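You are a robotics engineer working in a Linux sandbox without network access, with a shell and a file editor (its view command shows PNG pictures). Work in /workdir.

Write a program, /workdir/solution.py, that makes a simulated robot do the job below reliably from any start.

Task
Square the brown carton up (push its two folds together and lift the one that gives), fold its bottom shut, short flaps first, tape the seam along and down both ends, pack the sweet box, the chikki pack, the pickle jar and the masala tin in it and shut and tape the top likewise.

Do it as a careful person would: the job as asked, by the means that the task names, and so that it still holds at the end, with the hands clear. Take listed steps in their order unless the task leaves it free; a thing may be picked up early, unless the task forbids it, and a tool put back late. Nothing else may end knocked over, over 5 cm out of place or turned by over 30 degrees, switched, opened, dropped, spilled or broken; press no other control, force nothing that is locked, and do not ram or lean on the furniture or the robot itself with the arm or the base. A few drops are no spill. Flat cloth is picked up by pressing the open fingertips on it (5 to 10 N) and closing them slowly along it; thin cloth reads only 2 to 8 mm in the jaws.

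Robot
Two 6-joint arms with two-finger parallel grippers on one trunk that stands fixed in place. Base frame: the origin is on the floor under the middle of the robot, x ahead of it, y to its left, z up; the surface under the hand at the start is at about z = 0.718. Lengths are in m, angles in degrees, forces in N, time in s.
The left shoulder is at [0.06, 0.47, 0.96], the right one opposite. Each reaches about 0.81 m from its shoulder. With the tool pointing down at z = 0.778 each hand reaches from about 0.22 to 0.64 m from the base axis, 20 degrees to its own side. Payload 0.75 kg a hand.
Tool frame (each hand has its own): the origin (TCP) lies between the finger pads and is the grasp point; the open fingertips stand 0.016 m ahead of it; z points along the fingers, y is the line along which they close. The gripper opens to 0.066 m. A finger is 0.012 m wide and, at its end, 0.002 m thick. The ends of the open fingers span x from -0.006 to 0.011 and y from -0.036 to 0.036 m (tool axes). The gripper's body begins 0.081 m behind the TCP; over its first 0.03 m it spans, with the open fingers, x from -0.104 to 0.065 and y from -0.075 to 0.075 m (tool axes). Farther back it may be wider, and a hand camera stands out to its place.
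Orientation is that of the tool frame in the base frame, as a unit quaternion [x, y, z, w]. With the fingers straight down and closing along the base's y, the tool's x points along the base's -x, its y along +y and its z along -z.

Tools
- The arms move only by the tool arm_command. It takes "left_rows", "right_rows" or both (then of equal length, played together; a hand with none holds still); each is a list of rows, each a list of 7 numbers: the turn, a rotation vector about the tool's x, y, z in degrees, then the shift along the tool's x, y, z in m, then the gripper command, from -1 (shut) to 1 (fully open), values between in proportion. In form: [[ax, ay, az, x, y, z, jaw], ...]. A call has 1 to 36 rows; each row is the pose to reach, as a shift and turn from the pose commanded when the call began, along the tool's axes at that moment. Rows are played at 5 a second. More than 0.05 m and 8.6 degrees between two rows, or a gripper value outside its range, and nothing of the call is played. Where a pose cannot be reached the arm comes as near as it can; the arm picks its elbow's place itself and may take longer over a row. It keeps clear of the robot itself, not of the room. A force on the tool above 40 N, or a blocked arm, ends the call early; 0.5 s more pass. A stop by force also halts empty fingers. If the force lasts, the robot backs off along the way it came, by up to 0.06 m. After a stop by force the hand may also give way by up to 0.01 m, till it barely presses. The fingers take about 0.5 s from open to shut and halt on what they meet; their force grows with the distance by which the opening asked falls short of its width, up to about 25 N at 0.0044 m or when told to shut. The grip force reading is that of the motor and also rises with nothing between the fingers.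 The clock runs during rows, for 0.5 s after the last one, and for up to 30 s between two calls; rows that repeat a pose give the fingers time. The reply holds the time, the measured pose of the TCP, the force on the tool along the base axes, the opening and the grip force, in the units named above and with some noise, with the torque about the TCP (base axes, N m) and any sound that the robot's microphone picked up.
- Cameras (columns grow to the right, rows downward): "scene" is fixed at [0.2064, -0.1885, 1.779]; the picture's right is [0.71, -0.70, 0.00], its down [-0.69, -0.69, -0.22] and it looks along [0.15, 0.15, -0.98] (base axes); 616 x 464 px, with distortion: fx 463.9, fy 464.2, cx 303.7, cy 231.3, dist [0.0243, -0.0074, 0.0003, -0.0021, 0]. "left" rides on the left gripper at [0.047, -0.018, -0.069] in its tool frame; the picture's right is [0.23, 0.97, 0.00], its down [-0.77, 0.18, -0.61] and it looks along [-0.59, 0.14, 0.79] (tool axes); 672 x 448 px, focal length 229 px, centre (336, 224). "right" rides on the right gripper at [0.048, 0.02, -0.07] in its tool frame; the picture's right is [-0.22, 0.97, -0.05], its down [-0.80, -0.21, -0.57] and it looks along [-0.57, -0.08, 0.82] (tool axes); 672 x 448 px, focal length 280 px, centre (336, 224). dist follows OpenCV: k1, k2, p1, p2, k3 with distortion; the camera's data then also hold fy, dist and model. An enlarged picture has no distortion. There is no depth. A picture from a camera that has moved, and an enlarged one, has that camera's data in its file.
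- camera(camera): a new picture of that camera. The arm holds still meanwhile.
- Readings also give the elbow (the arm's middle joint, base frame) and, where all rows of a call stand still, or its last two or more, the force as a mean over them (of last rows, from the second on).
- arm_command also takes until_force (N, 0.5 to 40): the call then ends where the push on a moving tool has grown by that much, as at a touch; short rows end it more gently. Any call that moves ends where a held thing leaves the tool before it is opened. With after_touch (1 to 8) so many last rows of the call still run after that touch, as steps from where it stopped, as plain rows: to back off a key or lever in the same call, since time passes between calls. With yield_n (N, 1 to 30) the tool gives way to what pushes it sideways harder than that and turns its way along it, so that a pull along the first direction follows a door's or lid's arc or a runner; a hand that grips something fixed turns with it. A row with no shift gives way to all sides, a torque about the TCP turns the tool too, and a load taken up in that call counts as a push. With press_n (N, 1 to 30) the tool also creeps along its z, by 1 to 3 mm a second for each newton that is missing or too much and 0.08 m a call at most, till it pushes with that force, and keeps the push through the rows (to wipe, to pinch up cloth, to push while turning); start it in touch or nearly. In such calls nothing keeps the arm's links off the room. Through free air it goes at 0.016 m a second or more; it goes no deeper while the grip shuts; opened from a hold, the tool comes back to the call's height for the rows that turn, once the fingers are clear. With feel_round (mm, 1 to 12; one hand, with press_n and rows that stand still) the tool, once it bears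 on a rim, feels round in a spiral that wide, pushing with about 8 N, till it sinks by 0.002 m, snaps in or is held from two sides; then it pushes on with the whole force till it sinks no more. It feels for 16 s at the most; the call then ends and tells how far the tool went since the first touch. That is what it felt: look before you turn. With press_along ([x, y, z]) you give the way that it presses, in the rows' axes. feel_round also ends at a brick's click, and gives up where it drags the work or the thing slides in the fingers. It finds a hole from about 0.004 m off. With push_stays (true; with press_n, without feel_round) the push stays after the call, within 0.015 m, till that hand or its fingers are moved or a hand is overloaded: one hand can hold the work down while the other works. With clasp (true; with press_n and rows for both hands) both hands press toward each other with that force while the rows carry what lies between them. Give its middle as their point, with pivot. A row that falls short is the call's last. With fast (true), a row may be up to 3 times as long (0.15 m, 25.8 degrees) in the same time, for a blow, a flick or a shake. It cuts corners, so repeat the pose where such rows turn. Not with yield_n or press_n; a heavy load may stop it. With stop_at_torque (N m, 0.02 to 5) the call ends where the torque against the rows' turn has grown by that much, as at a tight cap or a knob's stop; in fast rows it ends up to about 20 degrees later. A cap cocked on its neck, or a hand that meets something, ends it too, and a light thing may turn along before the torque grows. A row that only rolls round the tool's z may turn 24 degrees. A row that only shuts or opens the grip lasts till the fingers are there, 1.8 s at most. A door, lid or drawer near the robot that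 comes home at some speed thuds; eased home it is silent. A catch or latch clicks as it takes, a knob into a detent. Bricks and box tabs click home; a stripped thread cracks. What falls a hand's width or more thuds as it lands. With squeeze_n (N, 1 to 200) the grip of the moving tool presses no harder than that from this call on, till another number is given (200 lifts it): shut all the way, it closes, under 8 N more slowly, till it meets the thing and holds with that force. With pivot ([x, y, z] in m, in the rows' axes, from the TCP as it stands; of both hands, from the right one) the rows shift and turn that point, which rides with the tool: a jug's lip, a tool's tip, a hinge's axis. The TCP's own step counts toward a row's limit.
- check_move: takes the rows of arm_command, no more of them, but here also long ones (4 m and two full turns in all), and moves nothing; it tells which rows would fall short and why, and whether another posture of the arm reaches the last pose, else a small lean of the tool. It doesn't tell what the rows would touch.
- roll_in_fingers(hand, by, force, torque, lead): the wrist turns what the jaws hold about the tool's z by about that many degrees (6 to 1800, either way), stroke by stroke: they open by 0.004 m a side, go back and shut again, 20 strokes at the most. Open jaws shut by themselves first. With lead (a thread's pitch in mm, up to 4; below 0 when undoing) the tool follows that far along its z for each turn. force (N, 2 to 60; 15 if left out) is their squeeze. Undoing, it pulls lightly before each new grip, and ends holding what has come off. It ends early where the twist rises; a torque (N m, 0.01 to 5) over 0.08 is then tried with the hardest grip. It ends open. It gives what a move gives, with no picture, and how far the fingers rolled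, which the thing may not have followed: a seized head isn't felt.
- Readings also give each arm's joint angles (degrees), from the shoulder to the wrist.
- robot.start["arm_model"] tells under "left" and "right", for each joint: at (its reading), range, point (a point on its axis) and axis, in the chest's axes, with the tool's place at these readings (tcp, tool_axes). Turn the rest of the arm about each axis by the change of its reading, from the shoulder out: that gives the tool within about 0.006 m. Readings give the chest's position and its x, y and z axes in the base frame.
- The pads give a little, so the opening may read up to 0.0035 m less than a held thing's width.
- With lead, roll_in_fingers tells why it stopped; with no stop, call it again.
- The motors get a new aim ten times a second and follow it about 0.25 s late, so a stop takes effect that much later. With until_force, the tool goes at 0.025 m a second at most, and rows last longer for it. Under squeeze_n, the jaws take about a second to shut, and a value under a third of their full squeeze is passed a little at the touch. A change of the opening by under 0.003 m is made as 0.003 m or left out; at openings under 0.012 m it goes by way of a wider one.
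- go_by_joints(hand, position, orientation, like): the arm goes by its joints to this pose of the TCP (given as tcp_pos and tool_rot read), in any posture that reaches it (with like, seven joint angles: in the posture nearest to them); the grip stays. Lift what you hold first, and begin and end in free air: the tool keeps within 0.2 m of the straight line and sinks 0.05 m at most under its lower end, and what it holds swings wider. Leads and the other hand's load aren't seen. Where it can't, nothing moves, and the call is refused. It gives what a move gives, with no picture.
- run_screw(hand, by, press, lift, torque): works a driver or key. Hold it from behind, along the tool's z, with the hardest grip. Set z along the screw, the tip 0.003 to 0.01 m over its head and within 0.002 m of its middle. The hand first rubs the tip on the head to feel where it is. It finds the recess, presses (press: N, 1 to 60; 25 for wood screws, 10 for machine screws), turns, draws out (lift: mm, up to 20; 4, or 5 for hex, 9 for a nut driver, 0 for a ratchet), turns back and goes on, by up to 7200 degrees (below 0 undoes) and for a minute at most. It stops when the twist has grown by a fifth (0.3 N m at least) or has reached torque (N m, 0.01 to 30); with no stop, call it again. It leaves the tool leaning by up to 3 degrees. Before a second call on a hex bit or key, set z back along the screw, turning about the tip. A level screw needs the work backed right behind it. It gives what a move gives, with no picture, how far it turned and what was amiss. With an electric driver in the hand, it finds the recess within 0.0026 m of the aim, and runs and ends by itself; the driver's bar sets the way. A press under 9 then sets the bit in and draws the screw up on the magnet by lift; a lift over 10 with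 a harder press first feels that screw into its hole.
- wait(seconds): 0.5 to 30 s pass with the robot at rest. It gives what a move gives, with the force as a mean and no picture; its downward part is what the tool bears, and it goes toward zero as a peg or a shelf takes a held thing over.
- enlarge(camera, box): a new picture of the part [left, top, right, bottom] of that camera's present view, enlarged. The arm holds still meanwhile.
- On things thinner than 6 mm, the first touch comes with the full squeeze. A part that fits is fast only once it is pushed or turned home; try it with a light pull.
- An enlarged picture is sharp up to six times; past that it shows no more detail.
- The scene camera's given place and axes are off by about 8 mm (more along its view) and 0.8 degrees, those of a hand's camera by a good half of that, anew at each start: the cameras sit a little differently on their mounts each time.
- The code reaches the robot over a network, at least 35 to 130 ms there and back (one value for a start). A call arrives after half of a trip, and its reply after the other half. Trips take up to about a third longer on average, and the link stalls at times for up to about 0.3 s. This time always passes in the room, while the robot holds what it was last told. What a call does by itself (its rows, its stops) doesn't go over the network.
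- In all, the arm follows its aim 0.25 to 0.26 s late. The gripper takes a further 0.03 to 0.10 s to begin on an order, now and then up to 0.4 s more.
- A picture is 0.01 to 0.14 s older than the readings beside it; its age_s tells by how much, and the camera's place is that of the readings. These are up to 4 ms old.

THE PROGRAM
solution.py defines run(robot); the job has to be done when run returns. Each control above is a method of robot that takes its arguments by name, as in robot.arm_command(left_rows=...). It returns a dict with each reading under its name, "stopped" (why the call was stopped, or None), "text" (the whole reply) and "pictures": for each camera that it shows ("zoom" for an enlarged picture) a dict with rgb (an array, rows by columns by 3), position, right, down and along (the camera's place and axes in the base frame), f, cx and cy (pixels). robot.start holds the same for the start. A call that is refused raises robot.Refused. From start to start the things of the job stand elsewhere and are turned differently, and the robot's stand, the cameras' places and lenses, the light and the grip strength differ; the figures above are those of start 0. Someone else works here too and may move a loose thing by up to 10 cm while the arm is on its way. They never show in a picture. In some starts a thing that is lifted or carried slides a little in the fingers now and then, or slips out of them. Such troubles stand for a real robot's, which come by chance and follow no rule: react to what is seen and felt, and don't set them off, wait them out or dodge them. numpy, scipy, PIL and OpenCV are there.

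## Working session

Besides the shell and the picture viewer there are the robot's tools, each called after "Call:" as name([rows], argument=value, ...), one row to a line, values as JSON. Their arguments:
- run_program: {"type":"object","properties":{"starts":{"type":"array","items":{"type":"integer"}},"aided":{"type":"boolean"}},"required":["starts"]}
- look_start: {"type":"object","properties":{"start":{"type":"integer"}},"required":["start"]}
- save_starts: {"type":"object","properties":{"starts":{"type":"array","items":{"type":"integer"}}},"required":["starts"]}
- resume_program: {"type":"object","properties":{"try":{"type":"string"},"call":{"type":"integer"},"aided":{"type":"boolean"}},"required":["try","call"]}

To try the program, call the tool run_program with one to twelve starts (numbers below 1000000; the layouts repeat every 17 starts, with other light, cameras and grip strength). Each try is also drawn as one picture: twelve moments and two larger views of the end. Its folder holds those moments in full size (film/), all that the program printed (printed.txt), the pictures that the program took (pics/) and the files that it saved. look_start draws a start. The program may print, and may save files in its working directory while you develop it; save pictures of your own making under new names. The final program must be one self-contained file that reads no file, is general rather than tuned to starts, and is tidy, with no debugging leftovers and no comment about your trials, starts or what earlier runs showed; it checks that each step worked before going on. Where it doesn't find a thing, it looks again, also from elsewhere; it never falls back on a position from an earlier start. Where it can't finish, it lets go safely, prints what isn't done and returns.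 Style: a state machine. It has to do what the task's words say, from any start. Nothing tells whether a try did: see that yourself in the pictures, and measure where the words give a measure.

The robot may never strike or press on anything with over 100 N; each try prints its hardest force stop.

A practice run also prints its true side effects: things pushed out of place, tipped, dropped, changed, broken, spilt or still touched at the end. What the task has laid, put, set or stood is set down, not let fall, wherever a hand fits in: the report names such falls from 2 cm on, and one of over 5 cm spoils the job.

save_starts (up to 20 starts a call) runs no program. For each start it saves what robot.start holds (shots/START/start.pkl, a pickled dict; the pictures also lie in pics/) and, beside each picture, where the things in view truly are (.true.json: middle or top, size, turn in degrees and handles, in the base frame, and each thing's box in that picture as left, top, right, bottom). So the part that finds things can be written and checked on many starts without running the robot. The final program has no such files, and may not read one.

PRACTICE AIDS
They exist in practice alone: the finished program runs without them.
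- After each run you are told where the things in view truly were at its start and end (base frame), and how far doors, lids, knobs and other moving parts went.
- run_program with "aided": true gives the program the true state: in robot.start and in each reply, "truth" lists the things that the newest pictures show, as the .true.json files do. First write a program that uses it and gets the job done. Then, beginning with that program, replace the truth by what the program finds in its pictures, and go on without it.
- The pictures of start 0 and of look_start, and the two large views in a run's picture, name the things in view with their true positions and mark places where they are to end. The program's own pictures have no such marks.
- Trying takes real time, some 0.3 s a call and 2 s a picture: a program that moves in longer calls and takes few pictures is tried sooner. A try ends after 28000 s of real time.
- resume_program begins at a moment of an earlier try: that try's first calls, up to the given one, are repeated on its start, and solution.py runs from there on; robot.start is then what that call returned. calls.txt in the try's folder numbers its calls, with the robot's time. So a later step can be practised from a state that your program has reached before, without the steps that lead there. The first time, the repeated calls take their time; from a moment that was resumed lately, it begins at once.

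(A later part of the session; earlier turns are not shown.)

```bash
cd /workdir && sed -n 1,470p src/job.py
```

```text
# ---------------------------------------------------------------- loose things

GUN = 'tape gun'
GUN_BLOCKS = [block((-0.054, 0.054), (-0.054, 0.054), (0, 0.058)), block((-0.19, -0.05), (-0.037, -0.016), (0, 0.046)),
              block((0.04, 0.118), (-0.073, -0.02), (0, 0.058))]
GUN_GRASP = placed(lean(EX, 46, True), (0.004, 0, 0.006), (-0.069, -0.0265, 0.018))
GUN_BRACED = placed(lean(EX, 39, True), (0.004, 0, 0.006), (-0.0715, -0.0265, 0.018))  # its tail rests against the hand
ROLLER = vec(0.1055, -0.061, 0.029)
FLAT_SPOT, STAND_SPOT = vec(0.43, -0.07, -90), vec(0.39, -0.04, -90)
BOTTOM_SPOT, PACK_SPOT, TOP_SPOT = vec(0.38, -0.09, -15), vec(0.385, 0.03, -20), vec(0.402, -0.075, -20)
SEARCH_SPOTS = ((0.45, 0.2), (0.55, -0.15), (0.45, -0.5), (0.45, 0.45))


def is_round(name):
    return GOODS[name][0] == GOODS[name][1]


def rim_points(shapes):
    """Points along the footprints of upright blocks."""
    return np.vstack([np.linspace(shape[i], shape[j], 4, endpoint=False) for shape in shapes for i, j in ((0, 2), (2, 6), (6, 4), (4, 0))])


def hover(T, table):
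    """From where the hand's camera sees what is to be grasped at T."""
    return shifted(T, 0.03 * T[:3, 0] * (1, 1, 0) + (table + 0.11 - apply(T, TIP)[2]) * EZ)


class Bench:
    """The goods and the tape gun: finding, taking, moving and setting them down."""

    def __init__(self, body, eyes):
        self.body, self.eyes = body, eyes
        self.frames, self.halves = {}, {}
        self.load = self.hand = self.hold = None
        self.gun_home = None
        self.open_carton = [box_of(part) for part in Carton(PACK_SPOT, 90, ON_BOTTOM, (-77, 0, -77, 0), (90,) * 4).parts(TABLE)]

    def shapes(self, name, frame):
        return [apply(frame, b) for b in GUN_BLOCKS] if name == GUN else [corners((frame, self.halves[name]))]

    def note(self, name, frame):
        self.frames[name] = frame
        self.body.things[name] = [box_of(shape) for shape in self.shapes(name, frame)]

    def clear_of(self, skip):
        """The floor plan's distances from all things but these."""
        return distance_plan([corners(box) for name, boxes in self.body.things.items() if name not in skip for box in boxes])

    def spot(self, name, *views):
        """Note where these views show a thing; whether they do."""
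        before = self.frames.get(name)
        if name == GUN:
            frame = self.eyes.find_gun(views)
        else:
            frame, half = self.eyes.find_good(name, views[0], None if before is None else before[:3, 3]) or (None, None)
            if frame is not None:
                self.halves[name] = (half + self.halves.get(name, half)) / 2
                if before is not None and is_round(name):
                    frame[:3, :3] = before[:3, :3]
                elif before is not None and frame[:3, 0] @ before[:3, 0] < 0:
                    frame = frame @ upright(0, 0, 0, 180)
        if frame is not None:
            self.note(name, frame)
        return frame is not None

    def seek(self, names, hands):
        """Find things anew: with the scene camera while these hands are out of its way, else with their cameras."""
        body, eyes = self.body, self.eyes
        spots = [vec(*xy, body.table) for xy in SEARCH_SPOTS]
        if names == [GUN]:
            spots.sort(key=lambda at: at[1])

        def views():
            for h in hands:
                body.travel(h, REST)
            for at in spots:
                yield eyes.zoom(at, 0.28)
            for turn in range(2):
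                for at in spots:
                    h = min(hands, key=lambda h: np.linalg.norm(at - shoulder(h)))
                    for q in eyes.viewpoints(h, at, 0.3, 0.42, 2)[turn:turn + 1]:
                        body.travel(h, q)
                        yield eyes.shot(h)

        for view in views():
            names = [name for name in names if not self.spot(name, view)]
            if not names:
                return
        raise Trouble(f'the {names[0]} is not to be found')

    def reach_for(self, name, hand, hold, opening=OPEN):
        """Put the open fingers round a thing, looking on the way whether it is still there."""
        body = self.body

        def look():
            before = self.frames[name]
            if not self.spot(name, self.eyes.shot(hand), *([self.eyes.shot('scene')] if name == GUN else [])):
                self.seek([name], [hand])
            distance, angle = gap(before, self.frames[name])
            if distance > 0.012 or angle > 6:
                raise Trouble(f'the {name} has been moved')
            return self.frames[name] @ hold

        T = self.frames[name] @ hold
        body.grip(opening, hand)
        body.travel(hand, raised(T, 0.1) if name == GUN else hover(T, body.table), [raised(T, 0.05), T])
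        T = look()
        body.travel(hand, raised(T, 0.045), [T])
        body.settle(hand)
        T = blend(T, look(), 0.5)
        if gap(body[hand].aim, T)[0] > 0.06:
            body.travel(hand, raised(T, 0.045), [T])
        for height in (0.011, 0):
            body.move(**{hand: raised(T, height)}, speed=0.04)
            if body[hand].tool[2, 3] - T[2, 3] > height + 0.006:
                raise Trouble(f'the fingers did not get round the {name}')
        body.settle(hand, within=0.003)

    def take(self, name, hand, hold):
        """Grasp a thing and lift it."""
        body, arm = self.body, self.body[hand]
        if name == GUN:
            width, squeeze, weight, balls = 0.021, 200, 3.0, vec((-0.01, -0.01, 0.029, 0.065), (0.09, -0.05, 0.029, 0.04))
        else:
            x, y, z = self.halves[name]
            width, squeeze, weight, balls = 2 * y, 10, 1.5, vec(*[(k * (x - y), 0, 0, math.hypot(y, z)) for k in (0, -1, 1)])
        self.reach_for(name, hand, hold)
        body.grip(0, hand, squeeze=squeeze)
        if abs(arm.width - width) > 0.009:
            raise Trouble(f'the {name} is not in the jaws')
        self.load, self.hand, self.hold = name, hand, GUN_BRACED if name == GUN else hold
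        del body.things[name]
        arm.held = np.c_[apply(inv(self.hold), balls[:, :3]), balls[:, 3]]
        arm.weight = (weight, arm.held[0, :3])
        body.move(**{hand: raised(arm.aim, 0.03)}, speed=0.03)
        body.move(**{hand: raised(arm.aim, 0.03)})

    def check_hold(self):
        """See how the load sits in the fingers now."""
        name = self.load
        if self.body[self.hand].width < 0.012:
            raise Trouble(f'the {name} has slipped out')
        if name == GUN:
            hold = self.eyes.find_held(self.hand, GUN_RED, red_map, self.hold)
        elif name in COLOURS:
            hold = self.eyes.find_held(self.hand, [coloured_part(name, 2 * self.halves[name])], COLOURS[name], self.hold)
        else:
            hold = None
        if hold is not None:
            self.hold = hold

    def release(self, frame, opening=OPEN):
        arm = self.body[self.hand]
        arm.weight, arm.held = (0.0, TIP), np.zeros((0, 4))
        self.note(self.load, frame)
        self.load = None
        self.body.grip(opening, self.hand)

    def set_down(self, frame):
        """Carry the load to a place on the table and let go of it there."""
        body, hand = self.body, self.hand
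        body.travel(hand, raised(frame @ self.hold, 0.05), [frame @ self.hold])
        self.check_hold()
        T = frame @ self.hold
        body.move(**{hand: raised(T, 0.015)}, settle=0.002)
        body.move(**{hand: raised(T, -0.001)}, speed=0.02)
        self.release(frame)
        body.move(**{hand: raised(T, 0.07)})

    def grasp(self, name, turn, tilt, offset=0.0, side=0):
        """The tool's pose in the frame of one of the goods."""
        depth = 0.015 if name == 'chikki pack' else 0.019
        return upright(0, 0, 0, turn) @ placed(rot(EX, side) @ lean(EX, 90 - tilt), TIP, (offset, 0, self.halves[name][2] - depth))

    def grasps(self, name):
        turns, sides = (range(0, 360, 30), (0,)) if is_round(name) else ((0, 180), (0, 14, -14))
        return (self.grasp(name, turn, tilt, -0.0005 * tilt * (not is_round(name)), side) for side in sides for tilt in (0, 15, 30, -15, 42) for turn in turns)

    def within_reach(self, name):
        """Whether the left hand will get at the thing once the open carton stands there."""
        return any(self.graspable(name, 'left', hold, self.frames[name], -0.002, (*GOODS, 'carton'), self.open_carton) for hold in self.grasps(name))

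    def graspable(self, name, hand, hold, frame, margin=0.002, skip=(), also=()):
        T, table = frame @ hold, self.body.table
        if max(box[0][2, 3] for box in self.body.things['carton']) < table + 0.02:
            skip = (*skip, 'carton')
        return self.body.can(hand, [raised(T, 0.1) if name == GUN else hover(T, table), raised(T, 0.05), T], (name, *skip), margin, also, 50 if name == GUN else 30)

    def packing_grasp(self, name, frame, margin=0.002, skip=()):
        """A grasp from above with which the left hand can take the thing from beside the open carton, or None."""
        if is_round(name):
            out = heading(frame[:3, 3] - shoulder('left')) - heading(frame[:3, 0])
            holds = [self.grasp(name, out + turn, 10) for turn in sorted(range(-150, 151, 30), key=abs)]
        else:
            holds = sorted((self.grasp(name, turn, 0, 0.013) for turn in (0, 180)), key=lambda hold: (frame @ hold)[:3, 0] @ (0.5, -1, 0))
        return next((hold for hold in holds if self.graspable(name, 'left', hold, frame, margin, (*skip, 'carton'), self.open_carton)), None)

    def footprint(self, name):
        return drum(self.halves[name][0], (0,), n=12) if name != GUN and is_round(name) else rim_points(self.shapes(name, np.eye(4)))

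    def stands_in(self, name, zone):
        return plan_at(distance_plan(zone), apply(self.frames[name], self.footprint(name))).min() < 0.002

    def plan_move(self, name, zone, to_pack, skip=()):
        """A hand, a grasp and a place out of the zone, best one to pack the thing from; else a place nearer to the left hand."""
        here = self.frames[name]
        places = block(np.arange(0.24, 0.76, 0.012), np.arange(-0.1, 0.6, 0.012), (0,) if is_round(name) else range(0, 360, 30))
        frames = np.array([upright(x, y, self.body.table + self.halves[name][2], yaw) for x, y, yaw in places])
        rims = np.einsum('nij,kj->nki', frames[:, :3, :3], self.footprint(name)) + frames[:, None, :3, 3]
        free, outside, inside = (plan_at(plan, rims).min(1) for plan in (self.clear_of((name, *skip)), distance_plan(zone), self.eyes.inside))
        beside = plan_at(distance_plan(map(corners, self.open_carton)), places)
        far = np.linalg.norm(places[:, :2] - shoulder('left')[:2], axis=1)
        safe = (free > 0.025) & (inside > 0.012)
        cost = (0.1 * np.linalg.norm(places[:, :2] - here[:2, 3], axis=1) + np.maximum(far, 0.56)
                - np.minimum(free, 0.035) - np.minimum(outside, 0.02) - np.minimum(inside, 0.025))
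        goals = (('left', (outside > 0.01) & (beside > 0.05) & (far < 0.61), cost, True),
                 ('left', (outside > 0.01) & (far < 0.72) & (not to_pack), cost, False),
                 ('right', far < np.linalg.norm((here[:3, 3] - shoulder('left'))[:2]) - 0.03, 0.5 * far + cost, False))
        for hand, allowed, order, final in goals:
            ranked = frames[safe & allowed][np.argsort(order[safe & allowed])]
            holds = [hold for hold in self.grasps(name) if self.graspable(name, hand, hold, here, skip=skip)]
            for hold in holds[::len(holds) // 10 + 1]:
                for frame in (*ranked[:40], *ranked[40::len(ranked) // 200 + 1]):
                    if is_round(name):
                        swing = heading(frame[:3, 3] - shoulder(hand)) - heading(here[:3, 3] - shoulder(hand))
                        frame = pose(frame[:3, 3], rot(EZ, swing) @ here[:3, :3])
                    if self.graspable(name, hand, hold, frame, 0.006, skip, self.open_carton * (hand == 'left' and not final)):
                        if not final or self.packing_grasp(name, frame, 0.01, skip) is not None:
                            return hand, hold, frame
        return None

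    def move_aside(self, names, zone, to_pack=False):
        """Move one of these goods out of the zone, or else another that is in its way."""
        def plans():
            for name in names:
                yield name, self.plan_move(name, zone, to_pack)
            for name in names:
                alone = self.plan_move(name, zone, to_pack, GOODS)
                needed = alone and [drum(0.11, (0,), self.frames[name][:2, 3]), drum(0.07, (0,), alone[2][:2, 3])]
                for other in GOODS:
                    if needed and other in self.frames and other != name and self.stands_in(other, needed):
                        yield other, self.plan_move(other, zone + needed, False)

        for name, plan in plans():
            if plan:
                self.take(name, *plan[:2])
                self.set_down(plan[2])
                return
        raise Trouble(f'there is no way to move the {names[0]} aside')

    def gun_handy(self, frame, zone, margin):
        return plan_at(zone, apply(frame, self.footprint(GUN))).min() > margin and all(
            self.graspable(GUN, 'right', GUN_GRASP, frame @ upright(0, 0, 0, turn), margin) for turn in np.linspace(-400, 400, 5) * margin)

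    def slide_gun(self, goals):
        """Slide the gun by its handle to the first of these places to which there is a way."""
        body, here, room = self.body, self.frames[GUN], self.clear_of([GUN])
        holds = [placed(rot(EX, side) @ lean(EX, dip, flipped), TIP, (-0.085, -0.0265, 0.02))
                 for side in (0, 12, -12) for dip in (90, 110) for flipped in (False, True)]
        holds = [hold for hold in holds if self.graspable(GUN, 'right', hold, here, 0.006)]
        least = min(plan_at(room, rim_points(self.shapes(GUN, here))).min(), 0.012)
        for goal in goals:
            for hold in holds:
                way = [blend(here @ hold, goal @ hold, t) for t in np.linspace(0, 1, 9)]
                rims = np.vstack([rim_points(self.shapes(GUN, T @ inv(hold))) for T in way])
                if plan_at(room, rims).min() >= least and body.can('right', [raised(way[0], 0.1), *way, raised(way[-1], 0.07)], [GUN]):
                    self.reach_for(GUN, 'right', hold, 0.05)
                    body.grip(0, 'right', squeeze=12)
                    if self.gun_home is None:
                        self.gun_home = self.frames[GUN]
                    body.move(right=way[-1], speed=0.05, spin=20)
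                    self.note(GUN, goal)
                    body.grip(0.05, 'right')
                    body.move(right=raised(way[-1], 0.07))
                    if not self.spot(GUN, self.eyes.shot('right'), self.eyes.shot('scene')):
                        self.seek([GUN], ['right'])
                    return
        raise Trouble('there is no way to slide the tape gun')

    def make_gun_handy(self, zone):
        """Slide the gun out of the zone to where it can be taken for taping, if it has to be; whether it was slid."""
        here, zone = self.frames[GUN], distance_plan(zone)
        if self.gun_handy(here, zone, 0.004):
            return False
        goals = [upright(x, y, self.body.table, yaw) for x, y, yaw in block(np.arange(0.38, 0.66, 0.02), np.arange(-0.66, -0.38, 0.02), range(-40, 70, 10))]
        goals.sort(key=lambda goal: np.dot(gap(here, goal), (1, 0.0015)))
        self.slide_gun(goal for goal in goals if self.gun_handy(goal, zone, 0.018))
        return True


# ---------------------------------------------------------------- the job

SQUARING_ZONE = [block((-0.17, 0.265), (-0.133, 0.133), (0,)), block((-0.25, 0.405), (-0.085, 0.085), (0,))]
STANDING_ZONE = [apply(upright(x, y, 0, yaw), block((-a, a), (-b, b), (0,)))
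                 for x, y, yaw in (BOTTOM_SPOT, PACK_SPOT, TOP_SPOT) for a, b in ((0.13, 0.11), (0.18, 0.045), (0.05, 0.225))]
WATCH = vec(50, -38, 125, 0, 58, 0)
SLOTS = {'sweet box': (-0.01, 0.0), 'chikki pack': (0.056, 0.0), 'pickle jar': (-0.002, 0.032), 'masala tin': (-0.002, -0.032)}
MM = 0.001
SHUT = 72
STEPS = ['square the carton', 'tape the bottom', *(f'pack the {name}' for name in GOODS), 'tape the top', 'put the tape gun back']
MOST_VISITS, MOST_TROUBLES = 16, 14


def at_flap(side, angle, radius):
    """A point on a long flap that is folded in by an angle, in the rim's frame."""
    return vec(0, side * ((WIDE + BOARD) / 2 - radius * sind(angle)), radius * cosd(angle))


def on_seam(x, y, z, dip):
    """The left hand with its fingertips side by side along the seam, in the rim's frame."""
    return placed(lean(-EY, dip, True), TIP_BACK, vec(x, y, z) * MM)


def gun_at(x, z, pitch):
    """The gun upright over the seam with its roller at x, z, in the rim's frame."""
    return placed(rot(EY, pitch) @ np.column_stack([unit(EX - EZ), unit(EX + EZ), -EY]), ROLLER, vec(x, 0, z) * MM)


class Job:
    """The states of the job. Each begins with a look, checks its own outcome and returns the next state."""

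    def __init__(self, robot):
        self.body = Body(robot)
        self.eyes = Eyes(self.body)
        self.bench = Bench(self.body, self.eyes)
        self.carton = self.site = None
        self.done = []
        self.patching = False
        self.visits = collections.Counter()

    # -- looking at the carton

    @property
    def frame(self):
        return self.carton.frame(self.body.table)

    @property
    def unpacked(self):
        return [name for name in GOODS if f'pack the {name}' not in self.done]

    def expect(self, carton=None):
        self.carton = carton or self.carton
        self.body.things['carton'] = [box_of(part) for part in self.carton.parts(self.body.table)]

    def glance(self, free=None):
        """Find the carton from where the hands are."""
        carton = self.carton
        views = [self.eyes.zoom(carton.parts(self.body.table).mean((0, 1)), 0.27), *map(self.eyes.shot, HANDS)]
        self.eyes.find_carton(views, carton, free or {0: 4, ON_BOTTOM: 8, ON_FLAPS: 12}[carton.rim])
        self.expect()
        return views

    def inspect(self):
        """Stand back and find the carton."""
        self.expect()
        for h in HANDS:
            self.body.travel(h, WATCH)
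        self.body.grip(OPEN, *HANDS)
        return self.glance()

    def approach(self, opening, **ways):
        """Bring hands to the starts of their ways, and make sure that the carton has stayed put meanwhile."""
        self.body.grip(opening, *ways)
        for h, way in ways.items():
            self.body.travel(h, way[0], way[1:])
        self.body.settle(*ways)
        now = copy.copy(self.carton)
        self.eyes.find_carton([self.eyes.zoom(self.frame[:3, 3], 0.3)], now, 3)
        if not now.near(self.carton.place, 0.015, 6):
            raise Trouble('the carton has been moved')

    def both(self, opening, stance, steps, speed=0.035):
        """Both hands in step from either side; stance(side, *step) is a pose and a push in the rim's frame."""
        K = self.frame
        if opening is not None:
            self.approach(opening, **{h: [K @ stance(SIDE[h], *step)[0] for step in steps] for h in HANDS})
            steps = steps[1:]
        for step in steps:
            goals = {}
            for h in HANDS:
                T, push = stance(SIDE[h], *step)
                goals[h] = K @ T
                self.body.bear(h, K[:3, :3] @ push)
            self.body.move(**goals, speed=speed, spin=22)

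    def look_round(self, count):
        """Pictures of the flat carton from postures of both arms that differ as much as can be."""
        body, views = self.body, {h: [] for h in HANDS}
        for h in HANDS:
            choice, tour = self.eyes.viewpoints(h, apply(self.frame, (WIDE / 2, 0, 0)), 0.26, 0.45, 80), [REST]
            for _ in range(count):
                tour.append(max(choice, key=lambda q: min(np.linalg.norm((q - p) * (1.5, 1.5, 1, 1, 1, 0.5)) for p in tour)))
            tour = tour[1:]
            while tour:
                body.travel(h, tour.pop(int(np.argmin([np.abs(q - body[h].goal).max() for q in tour]))))
                views[h].append(self.eyes.shot(h))
            body.travel(h, REST)
        return views

    # -- getting ready

    def survey(self):
        """Find how the arms and cameras truly stand, and where everything is."""
        body, eyes = self.body, self.eyes
        body.things = {'unknown': [(pose((0.5, 0, 0.75)), vec(0.5, 1, 0.05)), (pose((0.82, 0, 0.85)), vec(0.2, 0.7, 0.15))]}
        for h in sorted(HANDS, key=lambda h: -abs(body[h].tool[1, 3])):
            body.travel(h, REST)
        scene = eyes.shot('scene')
        eyes.balance([scene])
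        self.carton = Carton(eyes.find_flat([scene]), 2.1)
        flat = self.carton.place
        eyes.balance([scene], flat)
        views = self.look_round(8)
        for h in HANDS:
            eyes.balance(views[h], flat)
            eyes.fit_mount(h, views[h])
        flat = eyes.calibrate([scene, *views['left'], *views['right']], flat)
        eyes.find_table(scene)
        body.things = {'leaflet': [eyes.find_leaflet(scene)], 'unknown': body.things['unknown'][:1]}
        self.expect(Carton(flat, 2.1))
        self.bench.seek(list(GOODS), HANDS)
        if not self.bench.spot(GUN, scene, *views['right']):
            self.bench.seek([GUN], HANDS)
        del body.things['unknown']
        return self.clear_table

    def flat_way(self):
        """The flat carton's frames on the way to a spot that keeps off the gun and the leaflet, and the zone needed for squaring it there."""
        middle, room = pose((WIDE / 2, 0, 0)), distance_plan(map(corners, self.body.things['leaflet']))
        if self.site is None:
            sites = [upright(FLAT_SPOT[0], FLAT_SPOT[1] + left, self.body.table, FLAT_SPOT[2]) for left in np.linspace(0, 0.07, 8)]
            self.site = next((T for T in sites if not self.bench.stands_in(GUN, [apply(T, shape + 0.015 * EX) for shape in SQUARING_ZONE])), sites[4])
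        for back in (0, 0.01, 0.02, 0.03, 0.04):
            way = [blend(self.frame @ middle, shifted(self.site, -back * EX) @ middle, t) @ inv(middle) for t in np.linspace(0, 1, 9)]
            swept = [apply(T @ middle, block((-0.19, 0.19), (-0.133, 0.133), (0, 0.01))) for T in way]
            if plan_at(room, rim_points(swept[2:])).min() > 0.015:
                break
        return way, swept + [apply(way[-1], shape) for shape in SQUARING_ZONE]

    def make_room(self, zone):
        """Move one thing that is in the zone or out of reach, if there is one; whether there was."""
        amiss = [name for name in self.unpacked if self.bench.stands_in(name, zone) or not self.bench.within_reach(name)]
        if amiss:
            self.bench.move_aside(amiss, zone)
        return bool(amiss) or self.bench.make_gun_handy(zone)

    def clear_table(self):
        """Move the goods and the gun out of the way of the carton and the hands."""
        if self.make_room(STANDING_ZONE + self.flat_way()[1]):
            self.bench.seek(self.unpacked, HANDS)
            return self.clear_table
        return self.slide_flat

    def slide_flat(self):
        """Slide the flat carton under the fingertips to where both hands can work on it."""
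        body = self.body
        self.inspect()
        way = self.flat_way()[0]
        if self.carton.near(vec(*way[-1][:2, 3], FLAT_SPOT[2]), 0.012, 4):
            return self.calibrate

        def touch(hand, frames, spots):
            out = unit((apply(inv(frames[4]), -shoulder(hand) + 2 * frames[4][:3, 3])) * (1, 1, 0))
            for dip, spot in itertools.product((90, 75, 60), spots):
                poses = [F @ placed(lean(out, dip), TIP_FRONT, (*spot, 0.0085 + 0.01 * spot[0])) for F in frames]
                poses = [raised(poses[0], 0.05), *poses, raised(poses[-1], 0.05)]
                if plan_at(self.eyes.inside, poses[1][:3, 3]) > 0.04 and body.can(hand, poses, ['carton']):
                    return poses
```

```bash
cd /workdir && sed -n 471,940p src/job.py; cat src/main.py
```

```text
            return None

        ways = {h: touch(h, way, [(u, v) for v in (0, -0.04, 0.04, -0.09, 0.09)]) for h, u in zip(HANDS, (-0.07, 0.2))}
        if not all(ways.values()):
            shift = apply(way[-1], (WIDE / 2, 0, 0)) - apply(way[0], (WIDE / 2, 0, 0))
            ways = {'right': touch('right', [shifted(way[0], shift * t) for t in np.linspace(0, 0.7, 9)], [(WIDE / 2, 0), (WIDE / 2, 0.04)])}
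            if not ways['right']:
                raise Trouble('the flat carton is out of reach')
        self.approach(OPEN, **ways)
        body.move(**{h: way[1] for h, way in ways.items()}, speed=0.04)
        for h in ways:
            body.bear(h, -3 * EZ)
        body.move(**{h: way[1:2] + way[1:-1] for h, way in ways.items()}, speed=0.05, spin=12)
        for h in ways:
            body.bear(h)
        body.move(**{h: way[-1] for h, way in ways.items()})
        self.carton.place[:] = vec(*way[-1][:2, 3], FLAT_SPOT[2]) if len(ways) == 2 else self.carton.place + np.r_[0.7 * shift[:2], 0]
        self.inspect()
        return self.clear_table

    def calibrate(self):
        """Refine the arms' and cameras' fit where the work is done."""
        views = self.look_round(6)
        scene = self.eyes.zoom(apply(self.frame, (WIDE / 2, 0, 0)), 0.27)
        self.expect(Carton(self.eyes.calibrate([scene, *views['left'], *views['right']], self.carton.place), 2.1))
        return self.square

    # -- squaring

    def square(self):
        """The left hand stops one fold; the right one pushes the other toward it and lifts it, past square, as card springs back."""
        body = self.body
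        self.inspect()
        if self.carton.opening > 72:
            self.done.append('square the carton')
            return self.stand_up
        F = self.frame
        u = F[:3, 0]

        def stop(dip):
            return F @ placed(lean(EX, dip), TIP_BACK, (-LONG / 2 - 0.004, 0, 0.0104 * cosd(dip)))

        def fold(angle):
            return vec(LONG / 2 + BOARD + WIDE * cosd(angle), 0, BOARD + WIDE * sind(angle))

        def squeeze(angle, force, at):
            body.bear('left', u * force - 3 * EZ, TIP_BACK)
            body.bear('right', -unit(F[:3, :3] @ (fold(angle) + (LONG / 2, 0, -BOARD))) * force, at)

        def over_fold(angle):
            return F @ placed(axes(-EX * cosd(78) - EZ * sind(78), -EX), hook, fold(angle))

        def under_fold(dip, out):
            return F @ placed(lean(-EX, dip), TIP_BACK, fold(max(self.carton.opening - 3, 1.4)) + out * EX)

        hook, flat = vec(0.004, -0.0337, 0.004), self.carton.opening < 28
        left = stop(84 if flat else 38)
        ways = {'left': [shifted(left, 0.04 * EZ - 0.012 * u), shifted(left, 0.003 * EZ - 0.01 * u), raised(left, 0.003), stop(38)]}
        if flat:
            ways['right'] = [raised(under_fold(64, 0.012), 0.04), under_fold(64, 0.01), under_fold(60, -0.002), under_fold(50, -0.004)]
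        self.approach(OPEN, **ways)
        body.move(**{h: way[1] for h, way in ways.items()}, speed=0.04, settle=0.0015)
        body.move(**{h: way[2] for h, way in ways.items()}, speed=0.03)
        body.bear('left', -3 * EZ)
        body.move(left=left)
        if flat:
            hard = 9 + 2 * self.visits['square']
            for force, angle, dip, up, left_dip in ((5, 2, 50, 5, 84), (hard, 2, 50, 5, 84), (hard, 5, 50, 5, 84), (hard, 9, 52, 5, 84),
                                                    (hard - 2, 14, 56, 6, 84), (7, 22, 64, 7, 84), (5, 35, 75, 9, 84), (4, 50, 85, 11, 70),
                                                    (3, 70, 90, 12, 52), (2, 85, 95, 12, 40), (2, 95, 95, 12, 38),
                                                    (0, 80, 90, 12, 38), (0, 65, 90, 12, 38), (0, 50, 90, 12, 38)):
                flank = TIP_BACK + vec(-0.294, 0, -0.956) * up * MM
                squeeze(angle, force, flank)
                body.move(left=stop(left_dip), right=F @ placed(lean(-EX, dip), flank, fold(angle)), speed=0.01 + 0.0008 * angle)
            body.move(right=[shifted(body['right'].aim, 0.03 * u - 0.02 * EZ), shifted(body['right'].aim, 0.04 * u + 0.04 * EZ)])
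            self.expect(Carton(self.carton.place, 38))
            body.travel('right', WATCH)
            self.glance()
            if self.carton.opening < 28:
                raise Trouble('the fold did not give')
        F, now = self.frame, self.carton.opening
        way = [shifted(over_fold(now), 0.02 * u + 0.04 * EZ), shifted(over_fold(now), 0.01 * u), over_fold(now)]
        body.travel('right', way[0], [*way[1:], over_fold(90), over_fold(130)])
        body.move(right=way[1:], speed=0.05)
        for angle in np.linspace(now, 88, 4)[1:]:
            squeeze(angle, 2.5, hook)
            body.move(left=stop(38), right=over_fold(angle), speed=0.06)
        body.bear('right', -2 * u - 8 * EZ, hook)
        body.move(right=[over_fold(88)] * 3)
        body.bear('left')
        body.move(left=[shifted(stop(38), 0.06 * EZ - 0.02 * u), F @ placed(lean(EX, 45), TIP, (-0.2, 0, 0.1)), F @ placed(lean(EX, 60), TIP, (-0.3, 0, 0.13))])
        for force, angles in ((5, (100, 110, 120, 130)), (15, (130, 130, 130)), (4, (120, 110, 100, 90, 80))):
            body.bear('right', -force * EZ - 2 * u * (force < 10), hook)
            body.move(right=[over_fold(angle) for angle in angles], speed=0.05)
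        body.bear('right')
        body.move(right=raised(over_fold(70), 0.045), speed=0.03)
        self.expect(Carton(self.carton.place, 82))
        return self.square

    def pinch(self, hand='right'):
        self.body.grip(0, hand)
        if not 0.001 < self.body[hand].width < 0.012:
            raise Trouble('the flap is not in the jaws')

    def stand_up(self):
        """Take the tube by its upper long bottom flap and stand it on its top flaps."""
        body, yaw = self.body, self.carton.place[2]
        u, v = self.frame[:3, :2].T
        wall = pose(self.carton.parts(body.table)[2].mean(0), np.column_stack([u, -EZ, v]))
        inward = rot(EZ, 28) @ v
        way = [placed(axes(inward * cosd(dip) - EZ * sind(dip), -EZ), TIP, wall[:3, 3] - (LONG_RIM + FLAP) * v + inward * depth + up * EZ)
               for depth, dip, up in ((-0.035, 42, 0.03), (0, 30, 0), (0.03, 20, 0), (0.055, 3, 0))]
        goal = STAND_SPOT[:2] + (WIDE / 2, -0.01)
        swing = [pose((*(wall[:2, 3] * (1 - s) + goal * s), body.table + z), rot(EZ, yaw * (1 - s) + STAND_SPOT[2] * s) @ rot(EX, -90 - tip)) @ inv(wall) @ way[-1]
                 for tip, s, z in ((0, 0, 0.17), (15, 0.1, 0.2), (30, 0.3, 0.215), (45, 0.5, 0.22), (60, 0.7, 0.21), (75, 0.9, 0.185), (90, 1, 0.16), (90, 1, 0.13))]
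        self.approach(0.04, right=way + swing)
        body.move(right=way[1:], speed=0.05)
        self.pinch()
        body.bear('right', EZ, vec(0, 0, 0.06))
        body.move(right=swing[:-1], speed=0.07, spin=25)
        self.expect(Carton(STAND_SPOT, 180 - self.carton.opening, ON_FLAPS))
        body.move(right=swing[-1], speed=0.03)
        body.bear('right')
        body.grip(0.04, 'right')
        body.move(right=swing[-1] @ pose((0, 0, -0.08)))
        return self.fold_bottom_shorts

    def carry_by_flap(self, spot):
        """Pinch an upright long flap and set the carton down on a spot."""
        body, pinched = self.body, placed(lean(EX, 90), TIP, at_flap(-1, 0, 0.02))
        here, there = self.frame @ pinched, upright(spot[0], spot[1], self.frame[2, 3], spot[2]) @ pinched
        way = [raised(here, 0.085), here, raised(here, 0.008), raised(there, 0.008), there, raised(there, 0.085)]
        self.approach(0.04, right=way)
        body.move(right=here, speed=0.05)
        self.pinch()
        body.move(right=way[2:5], speed=0.05)
        self.carton.place[:] = spot
        body.grip(0.04, 'right')
        body.move(right=way[5])

    # -- folding

    def crease(self):
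        """Each hand pinches a short flap against its wall, so that it springs back no farther than level."""
        self.body.grip(0, *HANDS)
        widths = [self.body[h].width for h in HANDS]
        self.carton.shorts[:] = 95
        if not all(0.0045 < width < 0.011 for width in widths):
            raise Trouble('a short flap was not creased')

    def fold_bottom_shorts(self):
        """Draw both short flaps down by their edges, which keeps the soft tube from shearing."""
        self.inspect()
        if not self.carton.near(STAND_SPOT, 0.04, 12):
            self.carry_by_flap(STAND_SPOT)
            return self.fold_bottom_shorts
        if self.carton.shorts.min() > 58:
            return self.crease_bottom_shorts

        def stance(side, inward, up, dip, force):
            return placed(lean(side * EX, dip), TIP_FRONT, (side * (inward * MM - 0.112), 0, up * MM - 0.004)), -force * EZ

        self.both(OPEN, stance, [(-12, 105, -17, 0), (22, 89, -17, 0), (42, 76, -17, 4), (58, 58, -17, 4), (68, 40, -10, 4), (72, 24, 3, 4),
                                 (66, 12, 12, 4), (55, 2, 20, 5), (45, -2, 30, 5), (42, -10, 38, 6), (37, -18, 46, 7), (30, -24, 55, 8),
                                 (24, -28, 62, 8), (40, 0, 45, 2), (40, 30, 35, 0), (30, 70, 30, 0), (0, 110, 40, 0)])
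        self.carton.state[3], self.carton.shorts[:] = 90, 75
        return self.fold_bottom_shorts

    def crease_bottom_shorts(self):
        def stance(side, inward, up, force):
            return placed(axes(EY * sind(10) - EZ * cosd(10), -EX), TIP, (side * (inward * MM - 0.112), 0.026, up * MM - 0.004)), -force * EZ

        self.inspect()
        self.both(0.045, stance, [(-35, 70, 0), (14, 45, 0), (14, 20, 0), (14, -10, 3), (10, -22, 3), (3, -27, 3)], 0.045)
        self.crease()
        self.body.grip(0.045, *HANDS)
        self.both(None, stance, [(14, -10, 0), (14, 45, 0), (-35, 70, 0)], 0.06)
        return self.fold_longs

    def fold_top_shorts(self):
        """The outer finger of each hand folds a short flap in and down until the jaws can crease it."""
        def stance(side, inward, up, force):
            return (placed(lean(-side * EY, min(68, 71 - up / 5)), TIP, (side * (inward * MM - 0.112 - OPEN / 2), 0.005 * side, up * MM - 0.004)),
                    unit(side * up * EX - inward * EZ) * force)

        self.inspect()
        if self.carton.longs.max() > -55:
            return self.spread_longs
        self.both(OPEN, stance, [(-22, 100, 0), (-22, 54, 0), (0, 55, 3), (23, 50, 3), (40, 33, 4), (46, 12, 5), (44, -5, 5), (36, -27, 5)])
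        for h in HANDS:
            self.body.bear(h, -3 * EZ)
        self.crease()
        self.carton.place[:] = TOP_SPOT
        self.both(None, stance, [(36, -27, 0)])
        self.body.grip(OPEN, *HANDS)
        self.both(None, stance, [(40, 0, 0), (40, 60, 0)], 0.06)
        return self.fold_longs

    def fold_longs(self):
        """Scoop both long flaps shut; the left hand then holds both down."""
        body = self.body
        self.inspect()
        if self.carton.rim == ON_FLAPS and np.abs(self.carton.longs).max() < 15 and not self.carton.near(BOTTOM_SPOT, 0.02, 6):
            self.carry_by_flap(BOTTOM_SPOT)
            return self.fold_longs

        def stance(side, angle, radius, dip, force):
            along = max(angle, -28)
            return (placed(lean(-side * EY, dip, True), TIP_FRONT if angle < dip else TIP_BACK, at_flap(side, angle, radius * MM)),
                    -force * vec(0, side * cosd(along), sind(along)))

        widest = self.carton.longs.min()
        steps = [(-72, 60, 48, 3), (-50, 57, 48, 4), (-28, 57, 42, 4), (0, 57, 25, 4), (30, 57, 25, 3), (60, 57, 25, 3), (80, 56, 25, 4), (90, 52, 25, 8)]
        if widest < -45:
            steps = [(-90, 110, 45, 0), (-105, 85, 45, 0), (-92, 62, 45, 0)] + steps
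        else:
            steps = [(widest - 28, 72, 28, 0), (widest - 4, 57, 25, 0)] + [step for step in steps if step[0] > widest + 10]
        self.both(OPEN, stance, steps)
        K = self.frame
        body.bear('left', -3 * EZ)
        body.move(left=[K @ on_seam(0, 15, 6, 23), K @ on_seam(-30, -10, 6, 21)], speed=0.03)
        body.bear('left', -10 * EZ)
        body.move(left=K @ on_seam(-30, -10, 2, 23), speed=0.03)
        body.bear('right')
        body.move(right=shifted(body['right'].aim, K[:3, :3] @ (0, -0.05, 0.07)))
        self.carton.longs[:] = 90
        self.expect()
        body.travel('right', WATCH)
        self.glance()
        if self.carton.longs.min() < SHUT:
            raise Trouble('the long flaps are not shut')
        return self.take_gun

    # -- taping

    def take_gun(self):
        self.bench.make_gun_handy(STANDING_ZONE)
        self.bench.take(GUN, 'right', GUN_GRASP)
        return self.tape

    def roll(self, x, z, pitch, push=(0, 0), **options):
        """Bring the gun's roller to x, z (mm) in the rim's frame, pushing along these two axes."""
        K, hold = self.frame, self.bench.hold
        self.body.bear('right', K[:3, :3] @ (push[0], 0, push[1]), apply(inv(hold), ROLLER))
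        self.body.move(right=K @ gun_at(x, z, pitch) @ hold, speed=0.02 if any(push) else 0.05, spin=20, **options)

    def lay(self, stations, push):
        """Roll along one face. The tape is heard to unwind; where it is not, aim anew and press harder."""
        body, silent = self.body, 1
        for index, (x, z, pitch) in enumerate(stations):
            for attempt in range(2 if self.patching else 3):
                body.sounds = ''
                if attempt or not index:
                    off = vec(x, z) - 6 * unit(push)
                    self.roll(*off, pitch)
                    self.bench.check_hold()
                    self.roll(*off, pitch, settle=0.0015)
                self.roll(x, z, pitch, np.multiply(push, 1 + 0.15 * attempt))
                if 'rip' not in body.sounds:
                    self.roll(x, z, pitch, np.multiply(push, 1.25 + 0.15 * attempt))
                silent = 0 if 'rip' in body.sounds else silent + 1
                if silent < 1 + (push[0] == 0):
                    break

    def tape(self):
        """Up the far end, along the seam and down the near end, where tilting the gun cuts the tape."""
        body, K = self.body, self.frame
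        body.travel('right', K @ gun_at(150, 60, 20) @ self.bench.hold,
                    [K @ gun_at(*step) @ self.bench.hold for step in ((140, -45, 42), (104, 14, 33), (-104, 14, 22), (-126, -46, -12))])
        self.roll(150, 10, 25)
        self.roll(145, -42, 42)
        self.bench.check_hold()
        self.lay([(126, -42, 42), (126, -21, 41), (126, -2, 38)], (-11, 0))
        for step in ((136, -2, 38), (132, 26, 30), (104, 26, 33)):
            self.roll(*step)
        seam = [(x, 14, min(33, 29 + x / 15)) for x in np.linspace(101, -107, 11)]
        self.lay(seam[:4], (0, -8))
        body.bear('left')
        body.move(left=[K @ on_seam(-30, -5, 15, 25), K @ on_seam(-30, 50, 15, 30)], speed=0.04)
        body.bear('left', -10 * EZ)
        body.move(left=K @ on_seam(-30, 50, 2, 35), speed=0.03)
        self.lay(seam[4:], (0, -8))
        for step in ((-106, 26, 20), (-136, 26, -10), (-136, -10, -20)):
            self.roll(*step)
        self.lay([(-126, -11, -20), (-126, -32, -14), (-126, -48, -10)], (8, 0))
        body.sounds = ''
        for pitch in range(-10, 31, 5):
            self.roll(-126, -47, pitch, (8, 0))
            if 'snap' in body.sounds:
                break
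        for step in ((-145, -46, 10), (-160, 0, 15), (-160, 60, 25)):
            self.roll(*step)
        body.bear('left')
        body.move(left=shifted(body['left'].aim, (0, 0.05, 0.06)))
        self.bench.set_down(self.bench.frames[GUN])
        return self.check_tape

    def bare_places(self, view):
        """How many places along the seam and down both ends show no tape."""
        body, K = self.body, self.frame
        contrasts = [*tape_contrast(view, K, [(x, 0, 0) for x in np.linspace(-0.1, 0.1, 11)])]
        for h, side in SIDE.items():
            places = [(-side * (LONG / 2 + BOARD), 0, z) for z in (-0.013, -0.027, -0.044)]
            middle = apply(K, places[1])
            choice = self.eyes.viewpoints(h, middle, 0.16, 0.28, 100)
            choice.sort(key=lambda q: side * K[:3, 0] @ unit((body[h].tool_at(q) @ body[h].mount)[:3, 3] - middle))
            body.travel(h, min(choice[:6], key=lambda q: np.abs(q - WATCH).sum(), default=WATCH))
            contrasts += [*tape_contrast(self.eyes.shot(h), K, places)]
            body.travel(h, WATCH)
        return sum(contrast < 0.12 for contrast in contrasts)

    def check_tape(self):
        """With the hands off, the flaps have to stay shut under an unbroken strip; else tape once more."""
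        view, bottom = self.inspect()[0], self.carton.rim == ON_FLAPS
        if self.carton.longs.min() < SHUT:
            return self.fold_longs
        if not self.bare_places(view):
            self.done.append('tape the bottom' if bottom else 'tape the top')
        elif not self.patching:
            self.patching = True
            return self.fold_longs
        self.patching = False
        return self.turn_over if bottom else self.finish

    # -- packing

    def turn_over(self):
        """Clasp the carton between both hands and roll it over on to its bottom."""
        body = self.body
        self.bench.seek(self.unpacked, ['left'])
        if self.make_room(STANDING_ZONE):
            return self.turn_over
        self.inspect()
        start, goal = raised(self.frame, -0.09), upright(*PACK_SPOT[:2], body.table + 0.091, PACK_SPOT[2])
        aloft = [raised(T, body.table + z - T[2, 3]) for T, z in ((start, 0.17), (goal, 0.18))]
        wall = WIDE / 2 + BOARD
        steps = [(start, 0, 0, 0.032), (start, 0, 0, 0.005), (start, 0, 0, 0), *((blend(*aloft, k / 12), -15 * k, 0, 0) for k in range(13)),
                 (raised(goal, 0.015), -180, 25, 0), (goal, -180, 25, 0), (goal, -180, 25, 0.025)]
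        ways = {h: [T @ pose(R=rot(EY, roll)) @ placed(axes(-s * EY * cosd(dip) + EZ * sind(dip), s * EZ), TIP - 0.015 * s * EY, s * (wall + off) * EY)
                    for T, roll, dip, off in steps] for h, s in SIDE.items()}
        self.approach(0.03, **ways)
        for part, force, options in ((slice(1, 2), 0, dict(speed=0.04, settle=0.002)), (slice(2, 3), 6, dict(speed=0.01)),
                                     (slice(3, -2), 6, dict(speed=0.05, spin=20)), (slice(-2, -1), 6, dict(speed=0.02)), (slice(-1, None), 0, dict(speed=0.03))):
            for h in HANDS:
                body.bear(h, -SIDE[h] * force * start[:3, 1])
            body.move(**{h: way[part] for h, way in ways.items()}, **options)
        self.expect(Carton(PACK_SPOT, 180 - self.carton.opening, ON_BOTTOM, lower=(90, 93, 90, 93)))
        return self.spread_longs

    def spread_longs(self):
        """Bend the long top flaps out and down, out of the way of the packing hand."""
        self.inspect()
        if self.carton.longs.max() < -60:
            return self.pack
        if np.abs(self.carton.longs).max() < 15 and not self.carton.near(PACK_SPOT, 0.012, 5):
            self.carry_by_flap(PACK_SPOT)
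            return self.spread_longs

        def stance(side, angle, radius, dip, force):
            return placed(lean(-side * EY, dip, True), TIP, at_flap(side, angle, radius * MM)), force * vec(0, side * cosd(angle), sind(angle))

        self.both(OPEN, stance, [(14, 105, 70, 0), (25, 55, 70, 0), (-10, 55, 72, 6), (-35, 55, 75, 6), (-60, 55, 80, 6), (-80, 55, 80, 6),
                                 (-100, 55, 80, 6), (-115, 55, 75, 6), (-130, 55, 73, 6), (-145, 55, 70, 6),
                                 (-120, 55, 75, 0), (-90, 55, 80, 0), (-60, 55, 80, 0), (-35, 120, 75, 0)], 0.04)
        self.carton.longs[:] = -77
        return self.spread_longs

    def slot(self, name):
        """The two packs lie on the bottom and the jar and tin stand on the sweet box, clear of the short flaps' swing."""
        x, y = SLOTS[name]
        return x, y, 0.005 + (2 * self.bench.halves['sweet box'][2] if is_round(name) else 0.002 * (x > 0.03))

    def is_packed(self, name, view):
        x, y, floor = self.slot(name)
        found = self.eyes.find_good(name, view, apply(self.frame, (x, y, 0)), floor)
        return found is not None and (np.abs(apply(inv(self.frame), found[0][:3, 3])[:2]) < (LONG / 2, WIDE / 2)).all()

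    def pack(self):
        """Put the next of the goods in its place, until it is seen in the carton."""
        body, bench = self.body, self.bench
        view = self.inspect()[0]
        while self.unpacked and self.is_packed(self.unpacked[0], view):
            del bench.frames[self.unpacked[0]]
            self.done.append(f'pack the {self.unpacked[0]}')
        if not self.unpacked:
            return self.fold_top_shorts
        name = self.unpacked[0]
        bench.seek(self.unpacked, ['left'])
        bench.open_carton = body.things['carton']
        hold = bench.packing_grasp(name, bench.frames[name])
        if hold is None:
            bench.move_aside([name], list(self.carton.parts(body.table)), True)
            return self.pack
        x, y, floor = self.slot(name)
        base = raised(self.frame, bench.halves[name][2] - ON_BOTTOM)

        def held_at(share, y, z):
            return base @ pose((x * share, y, z), rot(EY, -14 * (x > 0.03)) @ rot(EZ, -90 - turn)) @ bench.hold

        turn = heading(hold[:3, 1]) - 90
        bench.take(name, 'left', hold)
        body.travel('left', held_at(0.5, 0.04, 0.15), [held_at(1, y, floor)])
        bench.check_hold()
        body.move(left=held_at(0.75, y / 2, 0.127), settle=0.0015)
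        body.move(left=[held_at(0.75, y, floor + 0.065), held_at(0.75, y, floor + 0.045), held_at(1, y, floor + 0.035)], speed=0.05, settle=0.002)
        body.move(left=held_at(1, y, floor), speed=0.025)
        bench.release(base @ upright(x, y, floor, -90), min(body['left'].width + 0.008, OPEN))
        body.move(left=held_at(1, y, floor + 0.03), speed=0.04)
        body.move(left=[held_at(0.75, y, floor + 0.045), held_at(0.75, y / 2, 0.127), held_at(0.5, 0.04, 0.15)])
        self.eyes.shot('left')
        return self.pack

    # -- ending

    def finish(self):
        """Put the gun back where it was found, and take the hands away."""
        bench = self.bench
        if bench.gun_home is not None:
            distance, angle = gap(bench.frames[GUN], bench.gun_home)
            if distance > 0.02 or angle > 10:
                bench.slide_gun([blend(bench.gun_home, bench.frames[GUN], t) for t in (0, 0.05, 0.1)])
                return self.finish
        self.done.append('put the tape gun back')
        for h in HANDS:
            self.body.travel(h, REST)
        return None

    def let_go(self):
        """Set down what is carried, open the hands and draw them back."""
        body, bench = self.body, self.bench
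        for h in HANDS:
            body.bear(h)
            if bench.load and bench.hand == h and body[h].width < 0.012:
                bench.release(bench.frames[bench.load])
            if not (bench.load and bench.hand == h):
                body.grip(max(0.045, body[h].width), h)
        for h in HANDS[::-1]:
            T = body[h].aim
            if body.room(h, body[h].goal) < 0.02:
                ways = [shifted(T, 0.05 * unit(way)) for way in (-T[:3, 2], EZ - T[:3, 2] + 1e-3, EZ, shoulder(h) - T[:3, 3])]
                paths = [path for path in (body[h].follow([blend(T, way, k / 5) for k in range(1, 6)], body[h].goal) for way in ways) if path]
                if paths:
                    body.play({h: max(paths, key=lambda path: sum(body.room(h, q) for q in path))})
        if bench.load:
            bench.set_down(bench.frames[bench.load])

    def step(self, state):
        """Run one state and return the next. After trouble, let go and take the work up again where that can be done."""
        self.visits[state.__name__] += 1
        if self.visits[state.__name__] > MOST_VISITS:
            return None
        try:
            return state()
        except (Trouble, self.body.robot.Refused) as trouble:
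            print(f'{state.__name__}: {trouble}')
            self.visits['trouble'] += 1
        for _ in range(3):
            try:
                self.let_go()
                break
            except (Trouble, self.body.robot.Refused) as trouble:
                print(f'letting go: {trouble}')
        fallback = {self.stand_up: self.square, self.take_gun: self.fold_longs, self.tape: self.fold_longs, self.calibrate: self.slide_flat}
        return fallback.get(state, state) if self.visits['trouble'] < MOST_TROUBLES else None


def run(robot):
    job = Job(robot)
    state = job.survey
    while state:
        state = job.step(state)
    undone = [step for step in STEPS if step not in job.done]
    print('Not done: ' + ', '.join(undone) if undone else 'The carton is packed and taped.')
```

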